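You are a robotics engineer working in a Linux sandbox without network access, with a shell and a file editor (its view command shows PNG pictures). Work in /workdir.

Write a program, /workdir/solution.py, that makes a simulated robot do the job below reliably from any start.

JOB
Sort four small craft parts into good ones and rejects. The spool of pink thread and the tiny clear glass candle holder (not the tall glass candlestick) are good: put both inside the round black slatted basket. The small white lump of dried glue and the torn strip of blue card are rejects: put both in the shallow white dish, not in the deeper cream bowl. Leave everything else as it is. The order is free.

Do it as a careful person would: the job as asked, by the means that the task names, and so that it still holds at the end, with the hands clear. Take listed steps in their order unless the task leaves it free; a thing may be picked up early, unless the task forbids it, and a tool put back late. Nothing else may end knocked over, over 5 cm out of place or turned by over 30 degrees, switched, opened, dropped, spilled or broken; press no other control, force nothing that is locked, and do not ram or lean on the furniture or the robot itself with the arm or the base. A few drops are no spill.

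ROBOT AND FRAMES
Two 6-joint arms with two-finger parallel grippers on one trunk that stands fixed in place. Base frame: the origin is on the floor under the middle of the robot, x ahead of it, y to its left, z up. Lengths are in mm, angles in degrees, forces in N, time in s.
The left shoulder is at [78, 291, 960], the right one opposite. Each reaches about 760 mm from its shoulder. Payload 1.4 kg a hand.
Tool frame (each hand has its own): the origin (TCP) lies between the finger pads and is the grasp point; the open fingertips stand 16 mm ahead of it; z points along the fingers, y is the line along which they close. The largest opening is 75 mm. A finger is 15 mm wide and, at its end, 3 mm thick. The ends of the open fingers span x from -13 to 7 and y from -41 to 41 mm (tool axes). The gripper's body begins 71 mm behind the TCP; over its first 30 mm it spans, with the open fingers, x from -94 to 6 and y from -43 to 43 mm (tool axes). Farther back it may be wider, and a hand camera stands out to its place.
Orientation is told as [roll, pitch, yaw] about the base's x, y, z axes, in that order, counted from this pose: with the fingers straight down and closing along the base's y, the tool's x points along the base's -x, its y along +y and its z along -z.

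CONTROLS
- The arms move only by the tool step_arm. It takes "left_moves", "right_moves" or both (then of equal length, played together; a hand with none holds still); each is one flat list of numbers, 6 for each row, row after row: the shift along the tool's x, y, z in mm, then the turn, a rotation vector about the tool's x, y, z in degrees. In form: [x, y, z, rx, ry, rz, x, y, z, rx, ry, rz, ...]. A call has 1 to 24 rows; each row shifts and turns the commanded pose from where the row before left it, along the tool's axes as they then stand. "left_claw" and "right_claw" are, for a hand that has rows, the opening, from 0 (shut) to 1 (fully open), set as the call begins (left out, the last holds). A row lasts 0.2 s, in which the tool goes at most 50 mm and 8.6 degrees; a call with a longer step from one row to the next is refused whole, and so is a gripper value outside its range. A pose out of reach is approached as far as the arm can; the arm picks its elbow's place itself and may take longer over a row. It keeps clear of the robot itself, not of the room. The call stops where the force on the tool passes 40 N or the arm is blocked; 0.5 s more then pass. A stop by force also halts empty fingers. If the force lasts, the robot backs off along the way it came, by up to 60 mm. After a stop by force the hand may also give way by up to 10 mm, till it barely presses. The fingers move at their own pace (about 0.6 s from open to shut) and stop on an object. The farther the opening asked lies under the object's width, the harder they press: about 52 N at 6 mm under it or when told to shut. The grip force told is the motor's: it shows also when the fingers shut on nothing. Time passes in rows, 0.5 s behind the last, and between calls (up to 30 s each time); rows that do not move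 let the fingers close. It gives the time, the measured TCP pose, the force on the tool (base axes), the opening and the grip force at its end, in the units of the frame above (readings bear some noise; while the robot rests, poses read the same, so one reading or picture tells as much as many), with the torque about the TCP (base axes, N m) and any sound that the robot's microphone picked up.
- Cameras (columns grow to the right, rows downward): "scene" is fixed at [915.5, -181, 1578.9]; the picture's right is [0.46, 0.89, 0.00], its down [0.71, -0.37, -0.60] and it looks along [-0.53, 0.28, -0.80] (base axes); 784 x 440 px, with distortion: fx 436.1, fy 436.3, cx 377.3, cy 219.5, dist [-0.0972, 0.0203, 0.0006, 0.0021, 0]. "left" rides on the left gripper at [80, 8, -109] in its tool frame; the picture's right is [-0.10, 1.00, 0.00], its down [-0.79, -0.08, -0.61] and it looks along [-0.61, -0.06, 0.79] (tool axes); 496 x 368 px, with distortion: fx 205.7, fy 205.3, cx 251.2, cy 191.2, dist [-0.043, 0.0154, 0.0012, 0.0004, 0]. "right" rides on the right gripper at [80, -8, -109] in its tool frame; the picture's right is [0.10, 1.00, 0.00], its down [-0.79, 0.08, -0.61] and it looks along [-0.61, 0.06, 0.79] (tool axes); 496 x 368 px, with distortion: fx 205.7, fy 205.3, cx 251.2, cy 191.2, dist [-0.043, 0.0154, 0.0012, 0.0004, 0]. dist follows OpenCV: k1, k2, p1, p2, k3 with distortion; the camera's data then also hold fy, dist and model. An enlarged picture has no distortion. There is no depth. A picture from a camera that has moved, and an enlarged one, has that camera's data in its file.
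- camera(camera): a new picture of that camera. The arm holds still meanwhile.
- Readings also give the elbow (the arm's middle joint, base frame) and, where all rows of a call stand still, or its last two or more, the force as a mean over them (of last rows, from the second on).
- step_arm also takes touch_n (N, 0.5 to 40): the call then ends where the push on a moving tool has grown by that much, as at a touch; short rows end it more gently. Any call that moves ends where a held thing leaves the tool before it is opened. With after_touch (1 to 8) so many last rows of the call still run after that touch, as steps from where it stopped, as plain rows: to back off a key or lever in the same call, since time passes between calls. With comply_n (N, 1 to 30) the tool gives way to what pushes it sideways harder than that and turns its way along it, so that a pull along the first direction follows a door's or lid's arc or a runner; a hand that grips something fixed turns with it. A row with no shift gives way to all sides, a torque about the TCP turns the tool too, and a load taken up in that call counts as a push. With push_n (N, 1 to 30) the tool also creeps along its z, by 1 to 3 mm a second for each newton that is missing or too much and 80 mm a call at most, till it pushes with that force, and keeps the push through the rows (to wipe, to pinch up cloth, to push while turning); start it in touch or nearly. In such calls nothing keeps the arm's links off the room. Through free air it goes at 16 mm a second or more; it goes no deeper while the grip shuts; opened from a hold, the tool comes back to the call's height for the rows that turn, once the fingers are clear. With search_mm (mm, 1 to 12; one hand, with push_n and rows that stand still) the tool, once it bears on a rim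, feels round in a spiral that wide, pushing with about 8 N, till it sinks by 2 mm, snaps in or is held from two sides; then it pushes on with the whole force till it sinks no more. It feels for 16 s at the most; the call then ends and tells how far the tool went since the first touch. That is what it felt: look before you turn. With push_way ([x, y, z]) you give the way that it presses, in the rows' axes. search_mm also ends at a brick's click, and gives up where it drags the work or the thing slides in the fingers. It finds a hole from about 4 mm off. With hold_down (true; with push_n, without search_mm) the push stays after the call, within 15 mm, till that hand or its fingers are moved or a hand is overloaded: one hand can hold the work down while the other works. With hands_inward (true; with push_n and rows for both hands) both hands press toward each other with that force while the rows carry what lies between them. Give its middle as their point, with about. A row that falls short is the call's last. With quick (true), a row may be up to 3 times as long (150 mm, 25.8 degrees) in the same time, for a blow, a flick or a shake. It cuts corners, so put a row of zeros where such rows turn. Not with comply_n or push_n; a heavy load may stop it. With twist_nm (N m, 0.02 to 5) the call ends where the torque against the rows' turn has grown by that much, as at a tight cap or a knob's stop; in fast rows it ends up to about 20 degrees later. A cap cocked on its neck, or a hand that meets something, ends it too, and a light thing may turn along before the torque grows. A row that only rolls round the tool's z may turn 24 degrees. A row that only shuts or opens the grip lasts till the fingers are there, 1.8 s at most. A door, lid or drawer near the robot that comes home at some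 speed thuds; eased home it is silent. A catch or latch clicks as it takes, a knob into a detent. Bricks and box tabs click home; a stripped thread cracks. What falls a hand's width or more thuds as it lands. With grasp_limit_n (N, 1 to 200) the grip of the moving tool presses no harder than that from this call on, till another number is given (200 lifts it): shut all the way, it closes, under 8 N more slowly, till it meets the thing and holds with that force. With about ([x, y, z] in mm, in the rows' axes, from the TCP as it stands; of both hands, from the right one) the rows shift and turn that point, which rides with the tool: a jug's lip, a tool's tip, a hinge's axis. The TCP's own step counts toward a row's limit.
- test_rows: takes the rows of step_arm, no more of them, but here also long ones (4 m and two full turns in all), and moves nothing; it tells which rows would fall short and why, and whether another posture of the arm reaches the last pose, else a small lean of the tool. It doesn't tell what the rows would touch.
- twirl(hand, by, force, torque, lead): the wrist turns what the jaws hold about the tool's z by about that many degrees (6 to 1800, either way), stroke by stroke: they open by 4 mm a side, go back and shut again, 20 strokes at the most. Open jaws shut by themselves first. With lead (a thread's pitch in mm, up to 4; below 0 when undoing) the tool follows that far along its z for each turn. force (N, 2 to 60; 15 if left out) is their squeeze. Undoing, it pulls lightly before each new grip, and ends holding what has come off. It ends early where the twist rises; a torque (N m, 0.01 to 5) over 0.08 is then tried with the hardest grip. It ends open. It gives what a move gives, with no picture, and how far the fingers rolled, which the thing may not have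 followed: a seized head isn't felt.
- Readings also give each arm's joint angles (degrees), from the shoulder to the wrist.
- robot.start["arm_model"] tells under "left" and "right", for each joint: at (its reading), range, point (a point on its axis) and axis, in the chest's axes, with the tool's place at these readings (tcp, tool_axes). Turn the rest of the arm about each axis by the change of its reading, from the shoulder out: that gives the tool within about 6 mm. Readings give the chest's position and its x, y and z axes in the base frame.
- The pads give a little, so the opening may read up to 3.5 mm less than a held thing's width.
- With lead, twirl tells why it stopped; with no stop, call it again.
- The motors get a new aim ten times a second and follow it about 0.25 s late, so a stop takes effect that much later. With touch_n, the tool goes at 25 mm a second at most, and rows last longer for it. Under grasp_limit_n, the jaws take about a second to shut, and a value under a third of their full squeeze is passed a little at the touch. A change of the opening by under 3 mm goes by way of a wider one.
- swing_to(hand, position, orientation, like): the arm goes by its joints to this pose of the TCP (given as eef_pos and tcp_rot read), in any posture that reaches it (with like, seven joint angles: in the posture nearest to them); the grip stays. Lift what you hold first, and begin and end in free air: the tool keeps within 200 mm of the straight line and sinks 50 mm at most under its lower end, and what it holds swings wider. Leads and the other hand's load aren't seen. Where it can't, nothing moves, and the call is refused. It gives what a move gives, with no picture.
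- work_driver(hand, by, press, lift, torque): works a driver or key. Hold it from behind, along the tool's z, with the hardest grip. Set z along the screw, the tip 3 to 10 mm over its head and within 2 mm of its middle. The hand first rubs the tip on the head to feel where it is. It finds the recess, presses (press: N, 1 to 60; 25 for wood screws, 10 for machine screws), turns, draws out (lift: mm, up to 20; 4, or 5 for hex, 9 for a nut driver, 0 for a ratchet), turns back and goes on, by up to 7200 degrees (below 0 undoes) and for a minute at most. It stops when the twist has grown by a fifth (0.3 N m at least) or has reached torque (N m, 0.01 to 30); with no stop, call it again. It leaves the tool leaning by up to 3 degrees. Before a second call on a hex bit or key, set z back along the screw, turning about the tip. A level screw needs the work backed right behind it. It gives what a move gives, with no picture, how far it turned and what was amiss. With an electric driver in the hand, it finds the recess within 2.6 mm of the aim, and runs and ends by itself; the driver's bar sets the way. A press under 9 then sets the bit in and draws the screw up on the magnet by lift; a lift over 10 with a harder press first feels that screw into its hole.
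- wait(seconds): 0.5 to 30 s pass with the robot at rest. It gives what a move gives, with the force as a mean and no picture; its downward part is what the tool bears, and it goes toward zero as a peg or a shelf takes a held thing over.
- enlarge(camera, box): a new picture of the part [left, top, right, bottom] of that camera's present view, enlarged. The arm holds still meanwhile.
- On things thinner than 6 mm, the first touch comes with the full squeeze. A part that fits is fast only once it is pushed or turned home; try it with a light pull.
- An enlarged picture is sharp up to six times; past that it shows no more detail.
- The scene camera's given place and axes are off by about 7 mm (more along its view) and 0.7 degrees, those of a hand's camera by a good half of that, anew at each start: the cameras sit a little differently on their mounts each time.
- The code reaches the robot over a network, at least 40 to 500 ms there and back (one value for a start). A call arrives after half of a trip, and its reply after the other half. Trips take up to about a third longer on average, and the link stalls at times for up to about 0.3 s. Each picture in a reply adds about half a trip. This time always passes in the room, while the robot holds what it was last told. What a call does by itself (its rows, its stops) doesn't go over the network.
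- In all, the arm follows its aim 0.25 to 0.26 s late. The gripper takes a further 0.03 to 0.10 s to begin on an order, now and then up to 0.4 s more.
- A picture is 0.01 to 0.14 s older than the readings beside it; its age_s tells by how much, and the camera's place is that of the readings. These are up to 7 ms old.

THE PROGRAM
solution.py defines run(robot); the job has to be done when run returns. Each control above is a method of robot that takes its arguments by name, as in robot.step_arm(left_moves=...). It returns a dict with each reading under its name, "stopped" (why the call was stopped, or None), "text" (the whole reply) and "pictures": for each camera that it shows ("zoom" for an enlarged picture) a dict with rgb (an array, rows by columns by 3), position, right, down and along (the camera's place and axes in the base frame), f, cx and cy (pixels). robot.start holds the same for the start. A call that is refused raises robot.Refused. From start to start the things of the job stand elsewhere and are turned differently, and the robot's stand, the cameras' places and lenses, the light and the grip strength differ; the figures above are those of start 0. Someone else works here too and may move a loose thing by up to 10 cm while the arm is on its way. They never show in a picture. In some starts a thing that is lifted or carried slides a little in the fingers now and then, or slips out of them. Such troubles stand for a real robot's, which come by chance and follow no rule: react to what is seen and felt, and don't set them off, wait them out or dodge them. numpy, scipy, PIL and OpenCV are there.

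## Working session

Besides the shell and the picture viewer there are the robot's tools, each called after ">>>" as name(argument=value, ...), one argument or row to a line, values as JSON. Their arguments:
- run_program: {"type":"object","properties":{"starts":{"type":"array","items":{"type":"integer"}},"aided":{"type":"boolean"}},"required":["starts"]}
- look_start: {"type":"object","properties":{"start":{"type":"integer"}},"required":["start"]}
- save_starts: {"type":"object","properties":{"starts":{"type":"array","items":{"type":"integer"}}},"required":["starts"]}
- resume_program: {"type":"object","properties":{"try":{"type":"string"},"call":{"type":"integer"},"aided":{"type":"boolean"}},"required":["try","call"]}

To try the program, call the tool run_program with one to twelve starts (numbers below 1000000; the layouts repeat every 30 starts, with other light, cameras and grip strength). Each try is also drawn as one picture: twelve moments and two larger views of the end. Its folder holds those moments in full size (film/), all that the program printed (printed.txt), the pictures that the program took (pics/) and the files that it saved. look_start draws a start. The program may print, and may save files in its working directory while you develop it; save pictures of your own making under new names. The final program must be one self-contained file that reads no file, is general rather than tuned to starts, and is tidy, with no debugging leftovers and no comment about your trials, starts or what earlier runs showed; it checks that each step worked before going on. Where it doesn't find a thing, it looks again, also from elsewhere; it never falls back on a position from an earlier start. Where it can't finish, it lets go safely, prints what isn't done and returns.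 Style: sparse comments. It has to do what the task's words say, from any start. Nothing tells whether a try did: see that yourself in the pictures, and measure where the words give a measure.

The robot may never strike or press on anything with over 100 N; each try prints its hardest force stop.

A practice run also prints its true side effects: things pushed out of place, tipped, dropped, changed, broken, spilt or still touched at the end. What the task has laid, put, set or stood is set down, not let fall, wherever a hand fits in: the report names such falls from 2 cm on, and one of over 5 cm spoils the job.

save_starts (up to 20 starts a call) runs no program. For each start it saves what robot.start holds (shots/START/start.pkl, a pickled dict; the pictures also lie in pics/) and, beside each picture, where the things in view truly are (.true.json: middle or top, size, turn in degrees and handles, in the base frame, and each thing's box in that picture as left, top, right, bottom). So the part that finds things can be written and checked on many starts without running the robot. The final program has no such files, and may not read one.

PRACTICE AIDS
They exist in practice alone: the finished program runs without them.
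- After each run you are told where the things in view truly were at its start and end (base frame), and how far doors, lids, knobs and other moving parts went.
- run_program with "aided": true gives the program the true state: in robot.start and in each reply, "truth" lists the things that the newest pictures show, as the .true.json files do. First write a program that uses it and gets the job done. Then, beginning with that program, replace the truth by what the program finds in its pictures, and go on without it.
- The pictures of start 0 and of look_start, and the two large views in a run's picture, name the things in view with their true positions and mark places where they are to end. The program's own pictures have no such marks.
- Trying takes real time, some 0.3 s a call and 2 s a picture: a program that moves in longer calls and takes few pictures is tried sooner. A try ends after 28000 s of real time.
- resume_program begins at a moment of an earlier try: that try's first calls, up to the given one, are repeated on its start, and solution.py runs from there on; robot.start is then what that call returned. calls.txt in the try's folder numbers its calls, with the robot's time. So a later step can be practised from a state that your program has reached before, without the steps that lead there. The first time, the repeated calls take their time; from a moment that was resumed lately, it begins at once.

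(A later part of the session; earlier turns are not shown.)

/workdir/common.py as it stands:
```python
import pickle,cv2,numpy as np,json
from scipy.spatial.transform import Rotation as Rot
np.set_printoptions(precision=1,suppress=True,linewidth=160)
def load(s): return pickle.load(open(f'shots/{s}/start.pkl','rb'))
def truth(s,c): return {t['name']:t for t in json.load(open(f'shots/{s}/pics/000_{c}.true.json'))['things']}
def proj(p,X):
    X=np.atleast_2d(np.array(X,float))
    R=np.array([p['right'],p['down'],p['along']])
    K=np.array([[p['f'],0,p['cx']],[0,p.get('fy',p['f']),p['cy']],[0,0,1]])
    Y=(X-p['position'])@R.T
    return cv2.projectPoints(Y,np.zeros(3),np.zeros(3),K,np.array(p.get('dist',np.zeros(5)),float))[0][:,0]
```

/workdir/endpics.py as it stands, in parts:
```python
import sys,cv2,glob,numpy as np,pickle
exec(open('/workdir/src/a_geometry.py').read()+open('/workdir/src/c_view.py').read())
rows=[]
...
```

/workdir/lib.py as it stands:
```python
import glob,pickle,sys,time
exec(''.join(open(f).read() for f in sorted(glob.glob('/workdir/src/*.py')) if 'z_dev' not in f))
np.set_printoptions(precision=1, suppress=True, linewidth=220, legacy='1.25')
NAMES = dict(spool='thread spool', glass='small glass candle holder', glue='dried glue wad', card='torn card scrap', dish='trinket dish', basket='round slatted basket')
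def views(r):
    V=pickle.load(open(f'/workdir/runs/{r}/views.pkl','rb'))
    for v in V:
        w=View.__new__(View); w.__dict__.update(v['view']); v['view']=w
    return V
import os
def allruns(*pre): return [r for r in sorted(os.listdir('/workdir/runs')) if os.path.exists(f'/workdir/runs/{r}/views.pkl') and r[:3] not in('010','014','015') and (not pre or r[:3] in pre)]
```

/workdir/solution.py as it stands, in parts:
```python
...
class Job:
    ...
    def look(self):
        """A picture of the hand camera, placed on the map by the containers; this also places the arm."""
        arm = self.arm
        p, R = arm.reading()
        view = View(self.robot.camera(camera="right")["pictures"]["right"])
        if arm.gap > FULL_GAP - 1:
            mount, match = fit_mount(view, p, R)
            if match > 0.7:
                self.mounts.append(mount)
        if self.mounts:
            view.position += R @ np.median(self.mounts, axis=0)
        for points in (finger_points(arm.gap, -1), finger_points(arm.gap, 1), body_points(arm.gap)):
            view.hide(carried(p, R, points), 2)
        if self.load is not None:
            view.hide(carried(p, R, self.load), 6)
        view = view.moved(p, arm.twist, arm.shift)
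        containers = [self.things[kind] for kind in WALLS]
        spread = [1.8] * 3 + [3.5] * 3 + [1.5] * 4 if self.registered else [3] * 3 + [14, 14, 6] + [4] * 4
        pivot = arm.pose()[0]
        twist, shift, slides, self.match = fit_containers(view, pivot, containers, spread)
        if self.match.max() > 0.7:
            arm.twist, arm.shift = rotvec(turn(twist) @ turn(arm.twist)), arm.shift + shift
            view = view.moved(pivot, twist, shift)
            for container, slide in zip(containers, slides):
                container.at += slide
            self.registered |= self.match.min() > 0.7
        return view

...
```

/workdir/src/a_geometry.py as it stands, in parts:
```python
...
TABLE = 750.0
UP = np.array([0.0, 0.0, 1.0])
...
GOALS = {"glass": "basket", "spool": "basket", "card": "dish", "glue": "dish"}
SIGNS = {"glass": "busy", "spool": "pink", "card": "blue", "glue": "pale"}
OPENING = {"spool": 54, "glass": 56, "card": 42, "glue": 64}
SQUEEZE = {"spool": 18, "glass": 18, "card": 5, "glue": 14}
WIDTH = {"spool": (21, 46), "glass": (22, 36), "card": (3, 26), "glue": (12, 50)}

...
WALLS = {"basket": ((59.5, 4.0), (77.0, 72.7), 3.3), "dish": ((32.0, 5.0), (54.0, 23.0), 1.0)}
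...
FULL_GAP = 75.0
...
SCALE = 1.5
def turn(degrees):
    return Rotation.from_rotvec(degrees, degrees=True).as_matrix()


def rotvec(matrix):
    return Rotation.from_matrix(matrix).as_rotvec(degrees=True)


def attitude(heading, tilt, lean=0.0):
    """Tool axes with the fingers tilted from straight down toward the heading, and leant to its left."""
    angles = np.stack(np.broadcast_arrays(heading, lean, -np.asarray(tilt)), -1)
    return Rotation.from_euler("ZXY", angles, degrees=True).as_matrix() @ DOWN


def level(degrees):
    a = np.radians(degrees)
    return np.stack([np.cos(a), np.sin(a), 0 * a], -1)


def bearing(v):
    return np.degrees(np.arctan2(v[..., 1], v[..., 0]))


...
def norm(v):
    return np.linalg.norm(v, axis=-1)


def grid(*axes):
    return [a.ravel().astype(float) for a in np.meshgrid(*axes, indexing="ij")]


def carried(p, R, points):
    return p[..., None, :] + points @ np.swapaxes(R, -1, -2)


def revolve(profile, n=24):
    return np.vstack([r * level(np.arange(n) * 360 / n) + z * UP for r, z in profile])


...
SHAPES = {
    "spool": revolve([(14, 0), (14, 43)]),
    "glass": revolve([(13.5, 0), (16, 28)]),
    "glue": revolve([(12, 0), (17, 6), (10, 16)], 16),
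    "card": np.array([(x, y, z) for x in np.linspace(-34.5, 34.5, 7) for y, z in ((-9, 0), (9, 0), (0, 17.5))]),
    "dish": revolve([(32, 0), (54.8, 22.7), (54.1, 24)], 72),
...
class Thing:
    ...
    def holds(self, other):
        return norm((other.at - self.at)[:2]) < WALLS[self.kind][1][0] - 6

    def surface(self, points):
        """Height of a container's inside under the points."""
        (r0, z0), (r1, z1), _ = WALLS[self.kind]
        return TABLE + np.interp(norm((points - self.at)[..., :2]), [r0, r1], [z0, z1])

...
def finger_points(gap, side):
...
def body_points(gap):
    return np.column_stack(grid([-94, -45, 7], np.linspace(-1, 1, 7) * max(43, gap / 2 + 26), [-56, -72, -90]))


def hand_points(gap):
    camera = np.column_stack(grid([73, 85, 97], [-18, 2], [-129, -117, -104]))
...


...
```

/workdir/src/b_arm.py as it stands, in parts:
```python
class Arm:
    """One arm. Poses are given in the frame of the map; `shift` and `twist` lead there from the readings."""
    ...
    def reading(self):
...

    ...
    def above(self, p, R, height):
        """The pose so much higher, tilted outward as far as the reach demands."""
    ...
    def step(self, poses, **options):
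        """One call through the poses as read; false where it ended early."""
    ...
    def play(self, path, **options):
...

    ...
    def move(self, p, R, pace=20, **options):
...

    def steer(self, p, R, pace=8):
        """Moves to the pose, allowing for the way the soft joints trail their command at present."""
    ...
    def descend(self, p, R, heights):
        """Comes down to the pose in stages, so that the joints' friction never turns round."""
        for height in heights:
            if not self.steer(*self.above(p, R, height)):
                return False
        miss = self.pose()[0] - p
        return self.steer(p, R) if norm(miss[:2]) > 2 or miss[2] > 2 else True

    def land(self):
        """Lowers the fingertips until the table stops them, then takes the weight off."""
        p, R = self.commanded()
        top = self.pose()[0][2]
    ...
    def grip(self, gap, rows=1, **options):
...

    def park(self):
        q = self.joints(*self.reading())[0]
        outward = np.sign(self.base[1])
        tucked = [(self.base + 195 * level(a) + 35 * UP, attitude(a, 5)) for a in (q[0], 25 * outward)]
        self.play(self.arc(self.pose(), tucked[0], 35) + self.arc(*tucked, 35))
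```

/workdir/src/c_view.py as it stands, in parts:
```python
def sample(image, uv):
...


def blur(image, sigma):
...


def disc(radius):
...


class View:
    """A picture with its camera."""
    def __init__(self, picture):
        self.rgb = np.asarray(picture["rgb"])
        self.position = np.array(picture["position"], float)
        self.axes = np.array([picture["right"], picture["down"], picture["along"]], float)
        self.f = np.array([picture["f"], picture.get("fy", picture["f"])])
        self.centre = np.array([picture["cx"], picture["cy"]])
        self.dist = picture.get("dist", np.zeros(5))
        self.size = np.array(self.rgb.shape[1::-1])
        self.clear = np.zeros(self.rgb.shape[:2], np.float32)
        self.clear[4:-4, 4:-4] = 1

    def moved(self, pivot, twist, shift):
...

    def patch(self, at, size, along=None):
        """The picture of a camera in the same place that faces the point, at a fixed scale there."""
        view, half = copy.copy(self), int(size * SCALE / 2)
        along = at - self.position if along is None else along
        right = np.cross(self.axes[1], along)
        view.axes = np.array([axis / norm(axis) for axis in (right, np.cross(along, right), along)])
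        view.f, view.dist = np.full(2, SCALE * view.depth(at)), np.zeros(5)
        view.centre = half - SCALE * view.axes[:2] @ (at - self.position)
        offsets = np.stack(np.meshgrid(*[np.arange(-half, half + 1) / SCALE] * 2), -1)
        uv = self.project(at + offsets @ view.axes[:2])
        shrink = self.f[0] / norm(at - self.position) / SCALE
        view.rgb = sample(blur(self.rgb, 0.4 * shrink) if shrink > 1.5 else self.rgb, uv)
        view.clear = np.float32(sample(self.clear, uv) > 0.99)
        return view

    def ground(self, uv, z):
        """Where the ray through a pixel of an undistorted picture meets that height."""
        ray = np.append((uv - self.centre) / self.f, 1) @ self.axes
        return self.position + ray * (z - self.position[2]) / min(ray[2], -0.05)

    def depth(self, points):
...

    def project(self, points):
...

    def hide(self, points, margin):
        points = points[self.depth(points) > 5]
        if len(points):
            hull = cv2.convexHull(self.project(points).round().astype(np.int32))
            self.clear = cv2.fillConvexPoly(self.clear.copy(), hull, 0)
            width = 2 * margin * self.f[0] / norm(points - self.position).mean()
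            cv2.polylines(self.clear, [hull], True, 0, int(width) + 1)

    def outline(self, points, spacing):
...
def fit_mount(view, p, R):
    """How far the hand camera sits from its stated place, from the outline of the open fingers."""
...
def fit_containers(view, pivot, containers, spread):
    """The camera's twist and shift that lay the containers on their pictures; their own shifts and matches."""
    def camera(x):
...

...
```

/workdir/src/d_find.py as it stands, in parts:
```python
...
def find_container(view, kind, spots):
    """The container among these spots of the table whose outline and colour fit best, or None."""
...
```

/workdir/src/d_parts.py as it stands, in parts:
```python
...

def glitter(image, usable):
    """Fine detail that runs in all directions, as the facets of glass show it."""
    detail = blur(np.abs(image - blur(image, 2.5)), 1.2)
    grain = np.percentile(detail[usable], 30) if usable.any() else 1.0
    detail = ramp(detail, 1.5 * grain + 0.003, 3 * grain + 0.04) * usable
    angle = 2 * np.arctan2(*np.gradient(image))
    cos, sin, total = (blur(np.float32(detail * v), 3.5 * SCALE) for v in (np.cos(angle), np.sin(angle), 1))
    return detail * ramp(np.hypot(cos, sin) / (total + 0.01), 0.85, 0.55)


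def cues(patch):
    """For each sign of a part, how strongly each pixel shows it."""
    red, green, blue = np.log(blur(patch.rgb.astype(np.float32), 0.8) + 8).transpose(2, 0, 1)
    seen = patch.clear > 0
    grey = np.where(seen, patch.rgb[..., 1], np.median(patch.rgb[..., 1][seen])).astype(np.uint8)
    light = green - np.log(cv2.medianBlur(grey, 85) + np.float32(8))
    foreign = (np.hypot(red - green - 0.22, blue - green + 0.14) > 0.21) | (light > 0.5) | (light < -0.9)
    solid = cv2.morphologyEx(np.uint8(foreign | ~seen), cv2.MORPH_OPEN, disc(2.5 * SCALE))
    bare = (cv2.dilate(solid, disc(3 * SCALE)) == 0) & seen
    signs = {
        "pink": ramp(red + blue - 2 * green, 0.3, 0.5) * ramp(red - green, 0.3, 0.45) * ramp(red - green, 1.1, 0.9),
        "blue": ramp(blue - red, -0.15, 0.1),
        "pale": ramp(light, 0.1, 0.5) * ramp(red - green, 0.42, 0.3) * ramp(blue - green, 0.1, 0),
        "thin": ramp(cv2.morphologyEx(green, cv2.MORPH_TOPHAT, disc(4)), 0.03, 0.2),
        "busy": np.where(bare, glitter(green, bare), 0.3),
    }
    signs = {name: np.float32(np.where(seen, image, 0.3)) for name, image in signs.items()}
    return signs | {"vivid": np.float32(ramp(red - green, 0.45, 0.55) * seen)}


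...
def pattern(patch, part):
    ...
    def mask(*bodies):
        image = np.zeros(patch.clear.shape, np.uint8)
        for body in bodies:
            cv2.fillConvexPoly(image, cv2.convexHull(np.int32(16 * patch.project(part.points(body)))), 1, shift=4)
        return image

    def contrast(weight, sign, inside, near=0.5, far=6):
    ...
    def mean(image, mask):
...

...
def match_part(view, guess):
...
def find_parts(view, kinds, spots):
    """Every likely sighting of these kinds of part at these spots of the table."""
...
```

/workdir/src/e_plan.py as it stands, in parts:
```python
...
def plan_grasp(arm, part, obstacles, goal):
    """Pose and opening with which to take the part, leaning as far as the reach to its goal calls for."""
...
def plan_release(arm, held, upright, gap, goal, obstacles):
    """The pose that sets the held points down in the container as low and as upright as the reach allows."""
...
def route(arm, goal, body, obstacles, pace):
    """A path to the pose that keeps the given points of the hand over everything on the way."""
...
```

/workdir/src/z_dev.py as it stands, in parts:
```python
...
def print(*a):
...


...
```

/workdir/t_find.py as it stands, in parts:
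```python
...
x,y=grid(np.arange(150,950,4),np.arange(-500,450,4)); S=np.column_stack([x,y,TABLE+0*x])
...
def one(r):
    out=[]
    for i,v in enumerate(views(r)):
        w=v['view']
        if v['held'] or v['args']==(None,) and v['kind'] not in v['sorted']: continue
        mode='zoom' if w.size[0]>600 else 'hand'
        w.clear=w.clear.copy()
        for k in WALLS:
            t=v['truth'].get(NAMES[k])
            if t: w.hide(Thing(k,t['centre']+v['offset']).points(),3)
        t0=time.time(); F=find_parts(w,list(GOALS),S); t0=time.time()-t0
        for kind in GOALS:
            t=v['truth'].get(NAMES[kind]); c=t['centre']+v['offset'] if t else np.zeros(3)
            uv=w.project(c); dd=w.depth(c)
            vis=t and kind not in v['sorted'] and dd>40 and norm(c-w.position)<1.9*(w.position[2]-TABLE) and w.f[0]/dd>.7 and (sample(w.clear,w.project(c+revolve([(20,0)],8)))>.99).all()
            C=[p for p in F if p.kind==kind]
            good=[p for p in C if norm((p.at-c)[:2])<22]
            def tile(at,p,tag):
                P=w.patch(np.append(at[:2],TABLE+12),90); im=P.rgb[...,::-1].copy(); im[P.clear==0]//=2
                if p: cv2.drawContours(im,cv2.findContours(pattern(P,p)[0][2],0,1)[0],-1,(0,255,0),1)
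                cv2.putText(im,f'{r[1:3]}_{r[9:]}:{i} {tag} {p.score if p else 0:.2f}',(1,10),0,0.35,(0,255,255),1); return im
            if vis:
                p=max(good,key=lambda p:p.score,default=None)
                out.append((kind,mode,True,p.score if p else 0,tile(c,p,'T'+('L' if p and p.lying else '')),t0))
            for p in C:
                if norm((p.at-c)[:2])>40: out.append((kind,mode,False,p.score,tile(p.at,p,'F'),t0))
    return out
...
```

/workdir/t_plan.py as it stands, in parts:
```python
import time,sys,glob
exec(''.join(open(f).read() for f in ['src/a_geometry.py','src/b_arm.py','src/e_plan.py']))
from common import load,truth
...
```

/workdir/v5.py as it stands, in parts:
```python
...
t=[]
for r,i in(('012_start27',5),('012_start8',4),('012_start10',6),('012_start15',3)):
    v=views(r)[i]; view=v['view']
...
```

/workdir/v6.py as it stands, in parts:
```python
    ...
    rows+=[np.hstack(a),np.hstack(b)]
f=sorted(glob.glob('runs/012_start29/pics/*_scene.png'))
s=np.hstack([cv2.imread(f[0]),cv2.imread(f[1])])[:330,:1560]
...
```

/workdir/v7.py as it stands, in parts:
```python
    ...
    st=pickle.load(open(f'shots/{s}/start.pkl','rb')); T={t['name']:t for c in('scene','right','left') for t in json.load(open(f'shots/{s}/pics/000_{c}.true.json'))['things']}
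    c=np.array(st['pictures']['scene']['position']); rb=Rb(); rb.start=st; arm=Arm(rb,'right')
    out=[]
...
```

View /workdir/o.png

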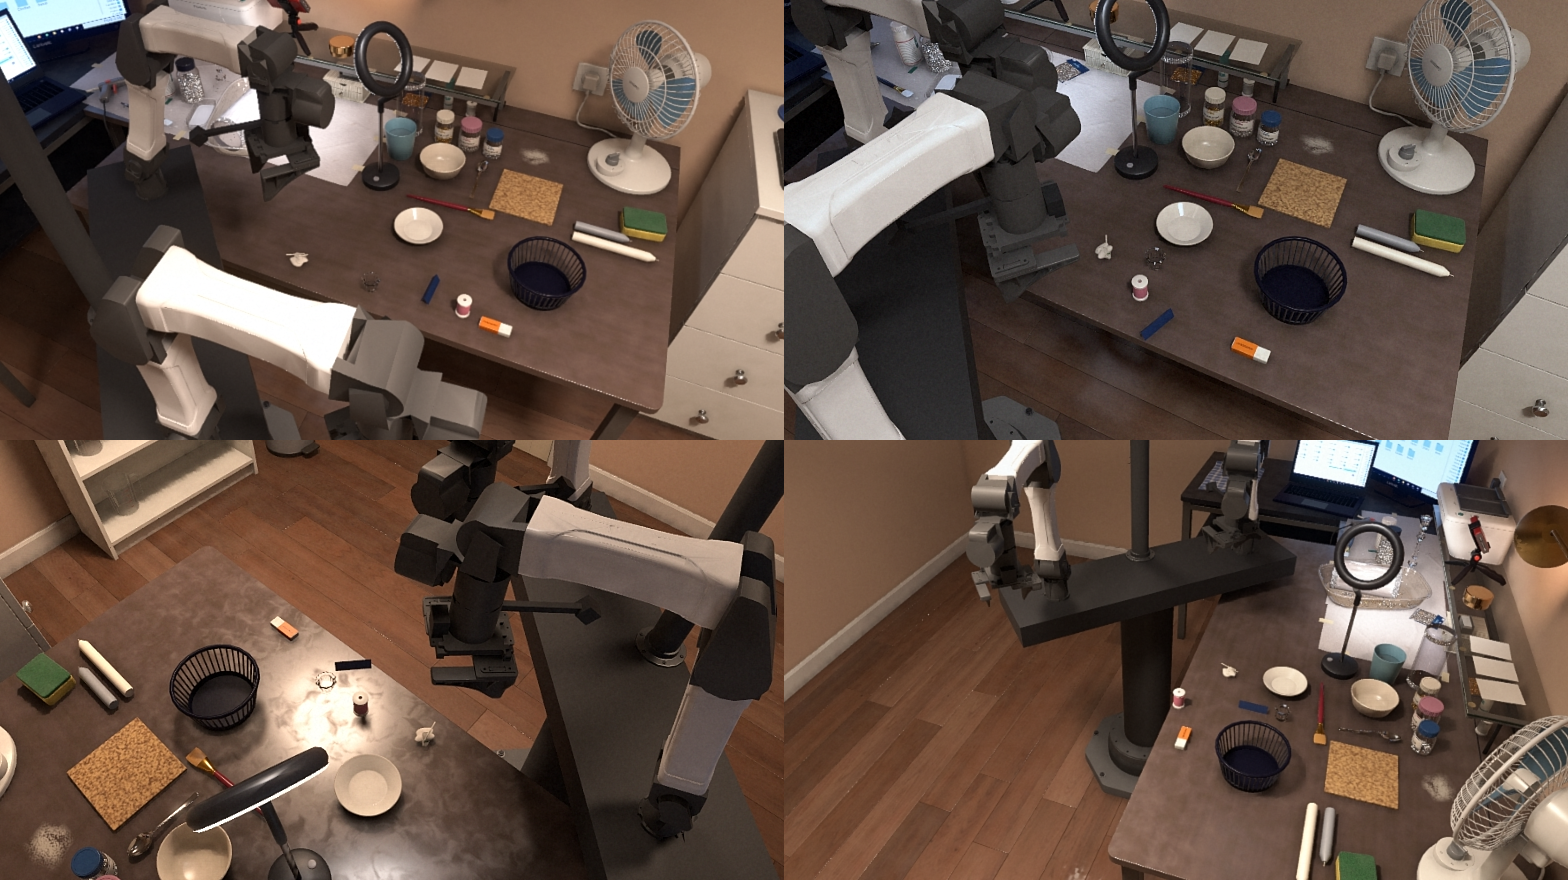

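```bash
cd /workdir && python3 - <<'E'
s=open('src/c_view.py').read()
s=s.replace('''        self.axes = np.array([picture["right"], picture["down"], picture["along"]], float)
''','''        self.axes = self.stated = np.array([picture["right"], picture["down"], picture["along"]], float)
''')
s=s.replace('''    def patch(self''','''    def enlarged(self, picture):
        """An enlarged picture of the same camera, placed and masked as this one is."""
        view = View(picture)
        view.position, view.axes = self.position, view.axes @ self.stated.T @ self.axes
        pixels = np.stack(np.meshgrid(*map(np.arange, view.size)), -1)
        view.clear *= sample(self.clear, self.project(self.position + view.ray(pixels))) > 0.99
        return view

    def patch(self''')
s=s.replace('''    def ground(self, uv, z):
        """Where the ray through a pixel of an undistorted picture meets that height."""
        ray = np.append((uv - self.centre) / self.f, 1) @ self.axes
''','''    def ray(self, uv):
        return (uv - self.centre) / self.f @ self.axes[:2] + self.axes[2]

    def ground(self, uv, z):
        """Where the ray through a pixel of an undistorted picture meets that height."""
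        ray = self.ray(uv)
''')
s=s.replace('''    def hide(self, points, margin):
        points = points[self.depth(points) > 5]
        if len(points):
            hull = cv2.convexHull(self.project(points).round().astype(np.int32))
            self.clear = cv2.fillConvexPoly(self.clear.copy(), hull, 0)
            width = 2 * margin * self.f[0] / norm(points - self.position).mean()
            cv2.polylines(self.clear, [hull], True, 0, int(width) + 1)
''','''    def mask(self, *bodies):
        """The pixels that these convex bodies cover."""
        image = np.zeros(self.clear.shape, np.uint8)
        for points in bodies:
            points = points[self.depth(points) > 5]
            if len(points):
                cv2.fillConvexPoly(image, cv2.convexHull(np.int32(16 * self.project(points))), 1, shift=4)
        return image

    def without(self, bodies, margin):
        view = copy.copy(self)
        for points in bodies:
            width = min(margin * self.f[0] / norm(points - self.position).mean(), 25)
            view.clear = view.clear * (1 - cv2.dilate(self.mask(points), disc(width)))
        return view
''')
open('src/c_view.py','w').write(s)

s=open('src/d_parts.py').read()
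s=s.replace('''        image = np.zeros(patch.clear.shape, np.uint8)
        for body in bodies:
            cv2.fillConvexPoly(image, cv2.convexHull(np.int32(16 * patch.project(part.points(body)))), 1, shift=4)
        return image
''','''        return patch.mask(*map(part.points, bodies))
''')
s=s.replace('''    red, green, blue = np.log(blur(patch.rgb.astype(np.float32), 0.8) + 8).transpose(2, 0, 1)
''','''    red, green, blue = channels(patch)
''')
s=s.replace('''def glitter(''','''def channels(patch):
    return np.log(blur(patch.rgb.astype(np.float32), 0.8) + 8).transpose(2, 0, 1)


def glitter(''')
s+='''

def find_inside(view, kind, container):
    """The part as it lies in the container, or None."""
    (foot, floor), (rim, top), _ = WALLS[container.kind]
    patch = view.patch(container.at + 15 * UP, 170)
    inside = patch.mask(container.points(revolve([(rim - 7, top)]))) * np.uint8(patch.clear)
    if container.kind == "basket":
        inside &= patch.mask(container.points(revolve([(foot - 1, floor)])))
    if inside.sum() < 500:
        return None
    signs, green = cues(patch), channels(patch)[1]
    if kind in ("spool", "card"):
        shown = signs[SIGNS[kind]] * cv2.dilate(inside, disc(12 * SCALE))
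    else:
        other = signs["blue"] if kind == "glue" else signs["pink"] + (green - np.median(green[inside > 0]) > 1.2)
        other = cv2.morphologyEx(np.uint8(other > 0.5), cv2.MORPH_OPEN, disc(2 * SCALE))
        shown = glitter(green, inside > cv2.dilate(other, disc(4 * SCALE)))
    count, labels, stats, _ = cv2.connectedComponentsWithStats(cv2.morphologyEx(np.uint8(shown > 0.5), cv2.MORPH_CLOSE, disc(3)))
    if count < 2:
        return None
    pixels = np.argwhere(labels == 1 + stats[1:, cv2.CC_STAT_AREA].argmax())[:, ::-1]
    at = patch.ground(pixels.mean(0), TABLE + floor + SHAPES[kind][:, 2].mean())
    part = Thing(kind, at, floor=floor, score=len(pixels) / SCALE ** 2)
    return part
'''
open('src/d_parts.py','w').write(s)
s=open('t_find.py').read()
s=s.replace("if t: w.hide(Thing(k,t['centre']+v['offset']).points(),3)","if t: w=w.without([Thing(k,t['centre']+v['offset']).points()],3)")
open('t_find.py','w').write(s)
E
cat > t_in.py <<'E'
from lib import *
R={}
for r in allruns(*sys.argv[1:]):
    for i,v in enumerate(views(r)):
        w=v['view']
        if w.size[0]<600 or w.f[0]<700: continue
        for kind,k in GOALS.items():
            if NAMES[k] not in v['truth'] or NAMES[kind] not in v['truth']: continue
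            C=Thing(k,v['truth'][NAMES[k]]['centre']+v['offset'])
            if (sample(w.clear,w.project(C.at+revolve([(50,10)])))<1).any(): continue
            c=v['truth'][NAMES[kind]]['centre']+v['offset']; there=C.holds(Thing(kind,c))
            p=find_inside(w,kind,C)
            R.setdefault((kind,bool(there)),[]).append((int(p.score) if p else 0, int(norm((p.at-c)[:2])) if p and there else r[9:]))
for k in sorted(R): print(k,len(R[k]),sorted(R[k],key=lambda x:x[0]*(1 if k[1] else -1))[:12])
E
python3 t_in.py 009 011 012
```

```text
('card', False) 38 [(122, '2'), (121, '2'), (12, '0'), (12, '0'), (0, '4'), (0, '4'), (0, '4'), (0, '4'), (0, '22'), (0, '22'), (0, '5'), (0, '5')]
('card', True) 16 [(539, 14), (539, 14), (540, 14), (689, 7), (780, 3), (783, 3), (785, 3), (786, 3), (838, 9), (839, 9), (957, 5), (1017, 1)]
('glass', False) 20 [(1232, '4'), (1167, '27'), (1113, '27'), (1085, '2'), (1011, '2'), (944, '10'), (926, '0'), (897, '4'), (741, '15'), (617, '16'), (607, '3'), (488, '10')]
('glass', True) 10 [(804, 3), (853, 12), (885, 11), (985, 1), (995, 1), (999, 1), (1034, 0), (1184, 8), (1211, 7), (1392, 3)]
('glue', False) 40 [(110, '5'), (109, '5'), (76, '4'), (72, '4'), (66, '4'), (66, '24'), (61, '4'), (61, '24'), (37, '2'), (37, '15'), (29, '29'), (24, '29')]
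('glue', True) 14 [(895, 2), (915, 3), (920, 2), (944, 2), (961, 2), (968, 2), (1004, 2), (1008, 2), (1010, 1), (1014, 3), (1014, 0), (1094, 2)]
('spool', False) 20 [(0, '0'), (0, '0'), (0, '4'), (0, '4'), (0, '2'), (0, '2'), (0, '5'), (0, '5'), (0, '5'), (0, '5'), (0, '10'), (0, '10')]
('spool', True) 10 [(114, 12), (152, 11), (152, 12), (154, 12), (155, 11), (183, 10), (184, 10), (295, 8), (704, 3), (743, 4)]
```

```bash
cd /workdir && python3 - <<'E'
s=open('src/d_parts.py').read()
a=s.index('def find_inside')
s=s[:a]+'''def find_inside(view, kind, container):
    """The part as it lies in the container that is its goal, or None."""
    (foot, floor), (rim, top), _ = WALLS[container.kind]
    patch = view.patch(container.at + 15 * UP, 170)
    inside = patch.mask(container.points(revolve([(rim - 7, top)]))) * np.uint8(patch.clear)
    bottom = inside & patch.mask(container.points(revolve([(foot - 2, floor)])))
    if bottom.sum() < 500:
        return None
    signs, (red, green, _) = cues(patch), channels(patch)
    red = red - np.median(red[bottom > 0])

    def beside(other):
        return 1 - cv2.dilate(cv2.morphologyEx(np.uint8(other), cv2.MORPH_OPEN, disc(2 * SCALE)), disc(4 * SCALE))

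    if kind == "glass":
        shown = (red > 0.22) * bottom * beside((signs["pink"] > 0.5) | (red > 1.2))
    elif kind == "glue":
        shown = glitter(green, inside * beside(signs["blue"] > 0.5) > 0)
    else:
        shown = signs[SIGNS[kind]] * cv2.dilate(inside, disc(5 * SCALE))
    shown = cv2.morphologyEx(np.uint8(shown > 0.5), cv2.MORPH_CLOSE, disc(3 * SCALE))
    labels = cv2.connectedComponents(shown)[1]
    pixels = np.argwhere(labels == np.bincount(labels[labels > 0], minlength=2)[1:].argmax() + 1)[:, ::-1]
    if len(pixels) < LEAST_AREA[kind] * SCALE ** 2:
        return None
    at = patch.ground(pixels.mean(0), TABLE + floor + SHAPES[kind][:, 2].mean())
    part = Thing(kind, at, floor=floor, score=len(pixels) / SCALE ** 2)
    return match_part(view, part) if kind == "card" else part
'''
open('src/d_parts.py','w').write(s)
s=open('/workdir/src/a_geometry.py').read()
s=s.replace('''OPENING = ''','''LEAST_SCORE = {"glass": 0.52, "spool": 0.6, "card": 0.62, "glue": 0.69}
LEAST_AREA = {"glass": 1, "spool": 50, "card": 300, "glue": 300}
OPENING = ''')
open('/workdir/src/a_geometry.py','w').write(s)
E
python3 t_in.py 009 011 012
```

```text
('card', False) 38 [(0, '0'), (0, '0'), (0, '4'), (0, '4'), (0, '4'), (0, '4'), (0, '2'), (0, '2'), (0, '22'), (0, '22'), (0, '5'), (0, '5')]
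('card', True) 16 [(0, 8), (0, 8), (0, 8), (0, 8), (0, 8), (0, 1), (0, 1), (0, 3), (0, 4), (0, 3), (0, 3), (0, 12)]
('glass', False) 20 [(389, '27'), (379, '2'), (347, '27'), (301, '2'), (29, '3'), (12, '3'), (9, '5'), (8, '5'), (8, '5'), (6, '5'), (1, '4'), (0, '0')]
('glass', True) 10 [(741, 1), (940, 3), (1017, 3), (1072, 1), (1072, 2), (1072, 1), (1076, 1), (1103, 2), (1103, 2), (1247, 2)]
('glue', False) 40 [(0, '0'), (0, '0'), (0, '4'), (0, '4'), (0, '4'), (0, '4'), (0, '2'), (0, '2'), (0, '22'), (0, '22'), (0, '5'), (0, '5')]
('glue', True) 14 [(962, 2), (990, 2), (992, 3), (994, 3), (1000, 3), (1006, 2), (1032, 2), (1032, 0), (1038, 2), (1046, 3), (1114, 1), (1119, 2)]
('spool', False) 20 [(56, '15'), (0, '0'), (0, '0'), (0, '4'), (0, '4'), (0, '2'), (0, '2'), (0, '5'), (0, '5'), (0, '5'), (0, '5'), (0, '10')]
('spool', True) 10 [(115, 12), (152, 11), (152, 12), (154, 12), (156, 11), (183, 10), (184, 10), (300, 8), (772, 4), (775, 4)]
```

```bash
cd /workdir && cat > v8.py <<'E'
from lib import *
t=[]
for r in ('012_start27','011_start2','012_start15','012_start29'):
    for i,v in enumerate(views(r)):
        w=v['view']
        if w.size[0]<600: continue
        C=Thing('basket',v['truth'][NAMES['basket']]['centre']+v['offset'])
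        if (sample(w.clear,w.project(C.at+revolve([(50,10)])))<1).any(): continue
        P=w.patch(C.at+15*UP,170); im=(255*(P.rgb[...,::-1]/255)**.5).astype(np.uint8)
        m=P.mask(C.points(revolve([(70,72.7)])))&P.mask(C.points(revolve([(57.5,4)])))
        cv2.drawContours(im,cv2.findContours(m,0,1)[0],-1,(0,255,0),1); t.append(im)
cv2.imwrite('o.png',np.hstack(t[:6]))
E
python3 v8.py
```

```text
(no output)
```

View /workdir/o.png

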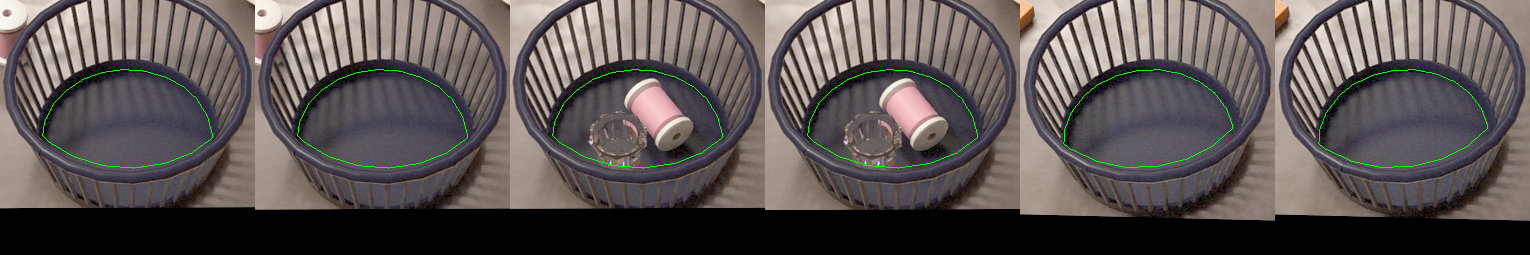

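```bash
cd /workdir && python3 - <<'E'
s=open('src/d_parts.py').read()
s=s.replace('''    red = red - np.median(red[bottom > 0])

''','''
''')
s=s.replace('''        shown = (red > 0.22) * bottom * beside((signs["pink"] > 0.5) | (red > 1.2))
''','''        spool = (signs["pink"] > 0.5) | (red > np.median(red[bottom > 0]) + 1.2)
        shown = (blur(red, 0.8) - cv2.morphologyEx(blur(red, 0.8), cv2.MORPH_OPEN, disc(5 * SCALE)) > 0.25) * bottom * beside(spool)
''')
open('src/d_parts.py','w').write(s)
E
python3 t_in.py 009 011 012 | grep glass
cat > src/f_job.py <<'E'


class Job:
    def __init__(self, robot):
        self.robot, self.arm = robot, Arm(robot, "right")
        self.things, self.sorted, self.released = {}, set(), set()
        self.mounts, self.registered = [], False
        self.load = None
        out, left = grid(np.arange(0, 900, 4), np.arange(-150, 900, 4))
        spots = np.column_stack([out, left, 0 * out])
        spots = spots[(norm(spots) > 250) & (np.abs(bearing(spots) - 35) < 45)]
        self.spots = spots + [*self.arm.base[:2], TABLE]

    def within(self, centre, radius):
        return self.spots[norm((self.spots - centre)[:, :2]) < radius]

    def obstacles(self, but=None):
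        return [thing for thing in self.things.values() if thing is not but]

    def covering(self, p, R):
        """The convex bodies of the hand and its load at that pose."""
        gap = self.arm.gap
        bodies = [finger_points(gap, -1), finger_points(gap, 1), body_points(gap)]
        return [carried(p, R, body) for body in bodies + ([] if self.load is None else [self.load])]

    def scene(self):
        view = View(self.robot.camera(camera="scene")["pictures"]["scene"])
        return view.without([carried(*self.arm.pose(), hand_points(self.arm.gap))], 5)

    def enlarge(self, camera, view, points):
        uv = view.project(points)
        half = min(np.max(np.ptp(uv, axis=0) / view.size), 1) * view.size / 2
        middle = np.clip((uv.min(0) + uv.max(0)) / 2, half, view.size - half)
        box = [int(v) for v in (*(middle - half), *(middle + half))]
        return view.enlarged(self.robot.enlarge(camera=camera, box=box)["pictures"]["zoom"])

    def look(self):
        """A picture of the hand camera, placed on the map by the containers; this also places the arm."""
        arm = self.arm
        p, R = arm.reading()
        view = View(self.robot.camera(camera="right")["pictures"]["right"])
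        if arm.gap > FULL_GAP - 1:
            mount, match = fit_mount(view, p, R)
            if match > 0.7:
                self.mounts.append(mount)
        if self.mounts:
            view.position += R @ np.median(self.mounts, axis=0)
        view = view.without(self.covering(p, R), 3).moved(p, arm.twist, arm.shift)
        containers = [self.things[kind] for kind in WALLS if kind in self.things]
        turning, shifting, sliding = (1.8, [3.5] * 3, 1.5) if self.registered else (3, [14, 14, 6], 4)
        pivot = arm.pose()[0]
        twist, shift, slides, match = fit_containers(view, pivot, containers, [turning] * 3 + shifting + [sliding] * 4)
        matched = [container.kind for container, share in zip(containers, match) if share > 0.75]
        if matched:
            arm.twist, arm.shift = rotvec(turn(twist) @ turn(arm.twist)), arm.shift + shift
            view = view.moved(pivot, twist, shift)
            for container, slide in zip(containers, slides):
                container.at += slide
            self.registered |= len(matched) == len(WALLS)
        self.follow(view, [kind for kind in WALLS if kind not in matched])
        return view, matched

    def follow(self, view, kinds=WALLS):
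        """Finds containers that are unknown or have been moved; true if there were any."""
        changed = False
        for kind in kinds:
            old = self.things.get(kind)
            found = find_container(view, kind, self.within(old.at, 130) if old else self.within(self.arm.base, REACH[kind]))
            if found and not (old and norm(found.at - old.at) < 15):
                self.things[kind], changed = found, True
                for part in self.sorted & set(self.things):
                    if GOALS[part] == kind:
                        self.things[part].at += found.at - old.at
        return changed

    def sightings(self, view, kinds, spots):
        """The best sighting of each of these kinds of part outside its goal."""
        found = {}
        for kind in kinds:
            covers = [thing.points() for name, thing in self.things.items() if name in ("basket", GOALS[kind]) or name in self.sorted]
            for part in find_parts(view.without(covers, 3), [kind], spots):
                if part.score > (found[kind].score if kind in found else LEAST_SCORE[kind]):
                    found[kind] = part
        return found

    def note(self, found):
        for kind, part in found.items():
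            if kind not in self.things or part.score > self.things[kind].score:
                self.things[kind] = part

    def survey(self, kinds):
        """Looks for the parts all over the table, in enlarged pictures of the scene camera."""
        whole = self.scene()
        self.follow(whole)
        area = [*self.arm.base[:2], TABLE] + np.vstack([r * level(np.arange(5, 70, 5)) for r in (330, 720)])
        low, high = (np.clip(f(whole.project(area), axis=0), 0, whole.size) for f in (np.min, np.max))
        tile = whole.size / 3.2
        counts = np.ceil((high - low - 25) / (tile - 25)).astype(int)
        for corner in zip(*grid(*(np.linspace(a, max(b, 0), n) for a, b, n in zip(low, high - tile, counts)))):
            box = [int(v) for v in (*corner, *np.minimum(corner + tile, whole.size))]
            view = whole.enlarged(self.robot.enlarge(camera="scene", box=box)["pictures"]["zoom"])
            self.note(self.sightings(view, kinds, self.within(self.arm.base, REACH["part"])))

    def travel(self, p, R):
        body = hand_points(self.arm.gap) if self.load is None else np.vstack([hand_points(self.arm.gap), self.load])
        pace = 35 if self.load is None else 20
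        return self.arm.play(route(self.arm, (p, R), body, self.obstacles(), pace))

    def look_over(self, target):
        heading = bearing(target - self.arm.base)
        self.travel(*self.arm.above(target - 100 * level(heading), attitude(heading, 20), 170))
        view, _ = self.look()
        missing = [kind for kind in GOALS if kind not in self.things and kind not in self.sorted]
        self.note(self.sightings(view, missing, self.within(self.arm.base, REACH["part"])))

    def search(self, kind):
        """Looks for a thing from the scene camera and then from all over the table."""
        if kind not in self.things:
            self.survey([kind] if kind in GOALS else [])
        for radius, heading in ((560, 55), (560, 35), (560, 15), (700, 20), (700, 35), (670, 52)):
            if kind not in self.things:
                self.look_over([*self.arm.base[:2], TABLE] + radius * level(heading))
        return kind in self.things

    def spot(self, kind):
        """Places the part anew by the hand camera; false if it is nowhere near."""
        view, _ = self.look()
        old = self.things[kind]
        box = old.points(revolve([(55, 0), (45, 40)]))
        part = match_part(self.enlarge("right", view, box), old)
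        if part.score < LEAST_SCORE[kind] - 0.12 or norm(part.at - old.at) > 25:
            part = self.sightings(view, [kind], self.within(old.at, 140)).get(kind)
        if part:
            dish = self.things["dish"]
            part.at[2] = dish.surface(part.at) if dish.holds(part) else TABLE
            self.things[kind] = part
        return part is not None

    def approach(self, kind):
        """Comes down over the part in two steps, looking for it at each; gives the pose to grip it in, or None."""
        arm, last, low = self.arm, None, False
        for _ in range(8):
            part = self.things[kind]
            plan = plan_grasp(arm, part, self.obstacles(part), self.things[GOALS[kind]])
            if plan is None:
                return None
            p, R, gap = plan
            if last is None or not alike(last, (p, R)):
                self.travel(*arm.above(p, R, 70))
                low = False
            elif low:
                return p, R
            else:
                arm.grip(gap)
                arm.steer(*arm.above(p, R, 34))
                low = True
            last = p, R
            if not self.spot(kind):
                return None

    def holding(self, kind):
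        return WIDTH[kind][0] < self.arm.gap < WIDTH[kind][1]

    def let_go(self, gap, height):
        """Opens the fingers and draws them off upward."""
        arm = self.arm
        self.load = None
        arm.grip(gap, 3)
        arm.move(*arm.above(*arm.pose(), height), pace=10)
        arm.grip(FULL_GAP, 3)

    def pick(self, kind):
        arm = self.arm
        pose = self.approach(kind)
        if pose and arm.descend(*pose, (18, 1)):
            if kind in ("card", "glue"):
                arm.land()
            arm.grip(0, 6, grasp_limit_n=SQUEEZE[kind])
            if self.holding(kind):
                p, R = self.source = arm.pose()
                self.load = (self.things.pop(kind).points() - p) @ R
                arm.move(*arm.above(p, R, 50), pace=8)
                arm.rest()
                if self.holding(kind):
                    return True
        self.let_go(OPENING[kind], 60)
        return False

    def lower(self, p, R, lift):
        """Lowers the load to the pose; false if something is in the way or a container has been moved."""
        return self.arm.descend(p, R, (lift - 15, lift - 35)) and not self.follow(self.scene()) \
            and self.arm.descend(p, R, [height for height in (25, 12, 0) if height < lift - 40]) and not self.follow(self.scene())

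    def place(self, kind):
        """Sets the held part down in its goal, or else back where it came from."""
        arm, last = self.arm, None
        gap = arm.gap + 10
        for _ in range(8):
            goal = self.things[GOALS[kind]]
            plan = plan_release(arm, self.load, self.source[1], gap, goal, self.obstacles())
            if plan is None or not self.holding(kind):
                break
            p, R = plan[:2]
            lift = max(TABLE + WALLS[goal.kind][1][1] + 40 - carried(p, R, self.load)[:, 2].min(), 50)
            if last is None or not alike(last, (p, R)):
                if self.travel(*arm.above(p, R, lift)) and self.holding(kind):
                    last = p, R
                    if goal.kind not in self.look()[1]:
                        self.follow(self.scene())
            elif self.lower(p + 1.5 * UP, R, lift):
                if self.holding(kind):
                    self.released.add(kind)
                return self.let_go(gap, lift + 15)
            else:
                last = None
                arm.move(*arm.above(*arm.pose(), 40), pace=10)
            arm.rest()
        self.put_back(kind)

    def put_back(self, kind):
        if self.holding(kind):
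            self.travel(*self.arm.above(*self.source, 60))
            self.arm.descend(*self.source, (35, 18, 1))
        self.let_go(self.arm.gap + 12, 60)

    def arrived(self, kind):
        """Withdraws the arm and looks whether the part lies in its goal."""
        self.arm.park()
        whole = self.scene()
        self.follow(whole)
        goal = self.things[GOALS[kind]]
        part = find_inside(self.enlarge("scene", whole, goal.points()), kind, goal)
        if part:
            self.things[kind] = part
        return part is not None

    def sort(self, kind):
        for _ in range(3):
            if not self.search(kind):
                return kind in self.released
            self.released.discard(kind)
            if self.pick(kind):
                self.place(kind)
            self.things.pop(kind, None)
            if self.arrived(kind):
                return True
        return False

    def work(self):
        self.survey(GOALS)
        Arm(self.robot, "left").park()
        if not all(self.search(kind) for kind in WALLS):
            return
        middle = np.mean([self.things[kind].at for kind in WALLS], axis=0)
        self.look_over(middle - 60 * level(bearing(middle - self.arm.base)))
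        for kind in list(GOALS) * 3:
            if kind not in self.sorted and self.sort(kind):
                self.sorted.add(kind)


def run(robot):
    job = Job(robot)
    job.work()
    job.arm.park()
    for kind, goal in GOALS.items():
        if kind not in job.sorted:
            print(f"Not done: the {kind} is not in the {goal}.")
E
python3 - <<'E'
s=open('src/a_geometry.py').read()
s=s.replace('''LEAST_AREA = {"glass": 1,''','''LEAST_AREA = {"glass": 200,''')
s=s.replace('''WIDTH = {"spool": (21, 46), "glass": (22, 36), "card": (3, 26), "glue": (12, 50)}''','''WIDTH = {"spool": (21, 46), "glass": (22, 38), "card": (6, 26), "glue": (26, 48)}
REACH = {"part": 780, "dish": 750, "basket": 850}''')
s=s.replace('''def carried(''','''def alike(a, b):
    return norm(a[0] - b[0]) < 20 and norm(rotvec(a[1] @ b[1].T)) < 14


def carried(''')
open('src/a_geometry.py','w').write(s)
s=open('src/b_arm.py').read()
s=s.replace('''        for height in heights:
            if not self.steer(*self.above(p, R, height)):
                return False
        miss = self.pose()[0] - p
        return self.steer(p, R) if norm(miss[:2]) > 2 or miss[2] > 2 else True
''','''        for height in heights:
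            stage = self.above(p, R, height)
            if not self.steer(*stage):
                return False
        miss = self.pose()[0] - stage[0]
        if norm(miss[:2]) > 2 or miss[2] > 2:
            self.steer(*stage)
        return norm(self.pose()[0] - stage[0]) < 12
''')
s=s.replace('''    def park(self):''','''    def rest(self):
        self.step([self.aim])

    def park(self):''')
s=s.replace("25 * outward","85 * outward")
open('src/b_arm.py','w').write(s)
E
cat t_plan.py
```

```text
('glass', False) 20 [(68, '27'), (32, '15'), (28, '27'), (19, '10'), (18, '3'), (15, '3'), (11, '10'), (10, '2'), (10, '10'), (9, '2'), (4, '4'), (4, '4')]
('glass', True) 10 [(413, 4), (416, 4), (442, 0), (462, 4), (462, 3), (467, 4), (476, 4), (653, 3), (665, 3), (732, 4)]
import time,sys,glob
exec(''.join(open(f).read() for f in ['src/a_geometry.py','src/b_arm.py','src/e_plan.py']))
from common import load,truth
from dev import SP,GL,WD,CD,DI,BK
class Rb: pass
for s in [0,2,4,5,8,10,11,18,19,22,24,28,29]:
    T={}
    for c in('scene','left','right'): T.update(truth(s,c))
    rb=Rb();rb.start=load(s);arm=Arm(rb,'right')
    th={k:Thing(k,T[n]['centre'],T[n]['yaw'] if k=='card' else 0) for k,n in dict(spool=SP,glass=GL,glue=WD,card=CD,dish=DI,basket=BK).items()}
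    out='%2d d%d '%(s,norm((th['basket'].at-arm.base)[:2]));t=time.time()
    for k,aside in [(k,0) for k in sys.argv[1:]]:
        part=th.pop(k);goal=th[GOALS[k]]
        g=plan_grasp(arm,part,list(th.values()),goal)
        if g is None: out+=k+' NOGRASP | ';continue
        p,R,gap=g;held=(part.points()-p)@R
        r=plan_release(arm,held,R,{'spool':37,'glass':40,'card':27,'glue':38}[k],goal,list(th.values()))
        if r is None: out+=k+' NOPLACE | ';continue
        q=arm.joints(p,R)[0];q2=arm.joints(r[0],r[1])[0]
        c=carried(r[0],r[1],held).mean(0)
        th[k]=Thing(k,c,part.yaw+rotvec(r[1]@R.T)[2],floor=4)
        o=bearing(goal.at-arm.base);out+='%s t%2.0f r%3.0f (%3.0f,%3.0f) f%2.0f c%2.0f| '%(k[:3],q2[3],q2[5],(c-goal.at)@level(o),(c-goal.at)@level(o+90),r[2],r[3])
    print(out,'%.1f'%(time.time()-t))
```

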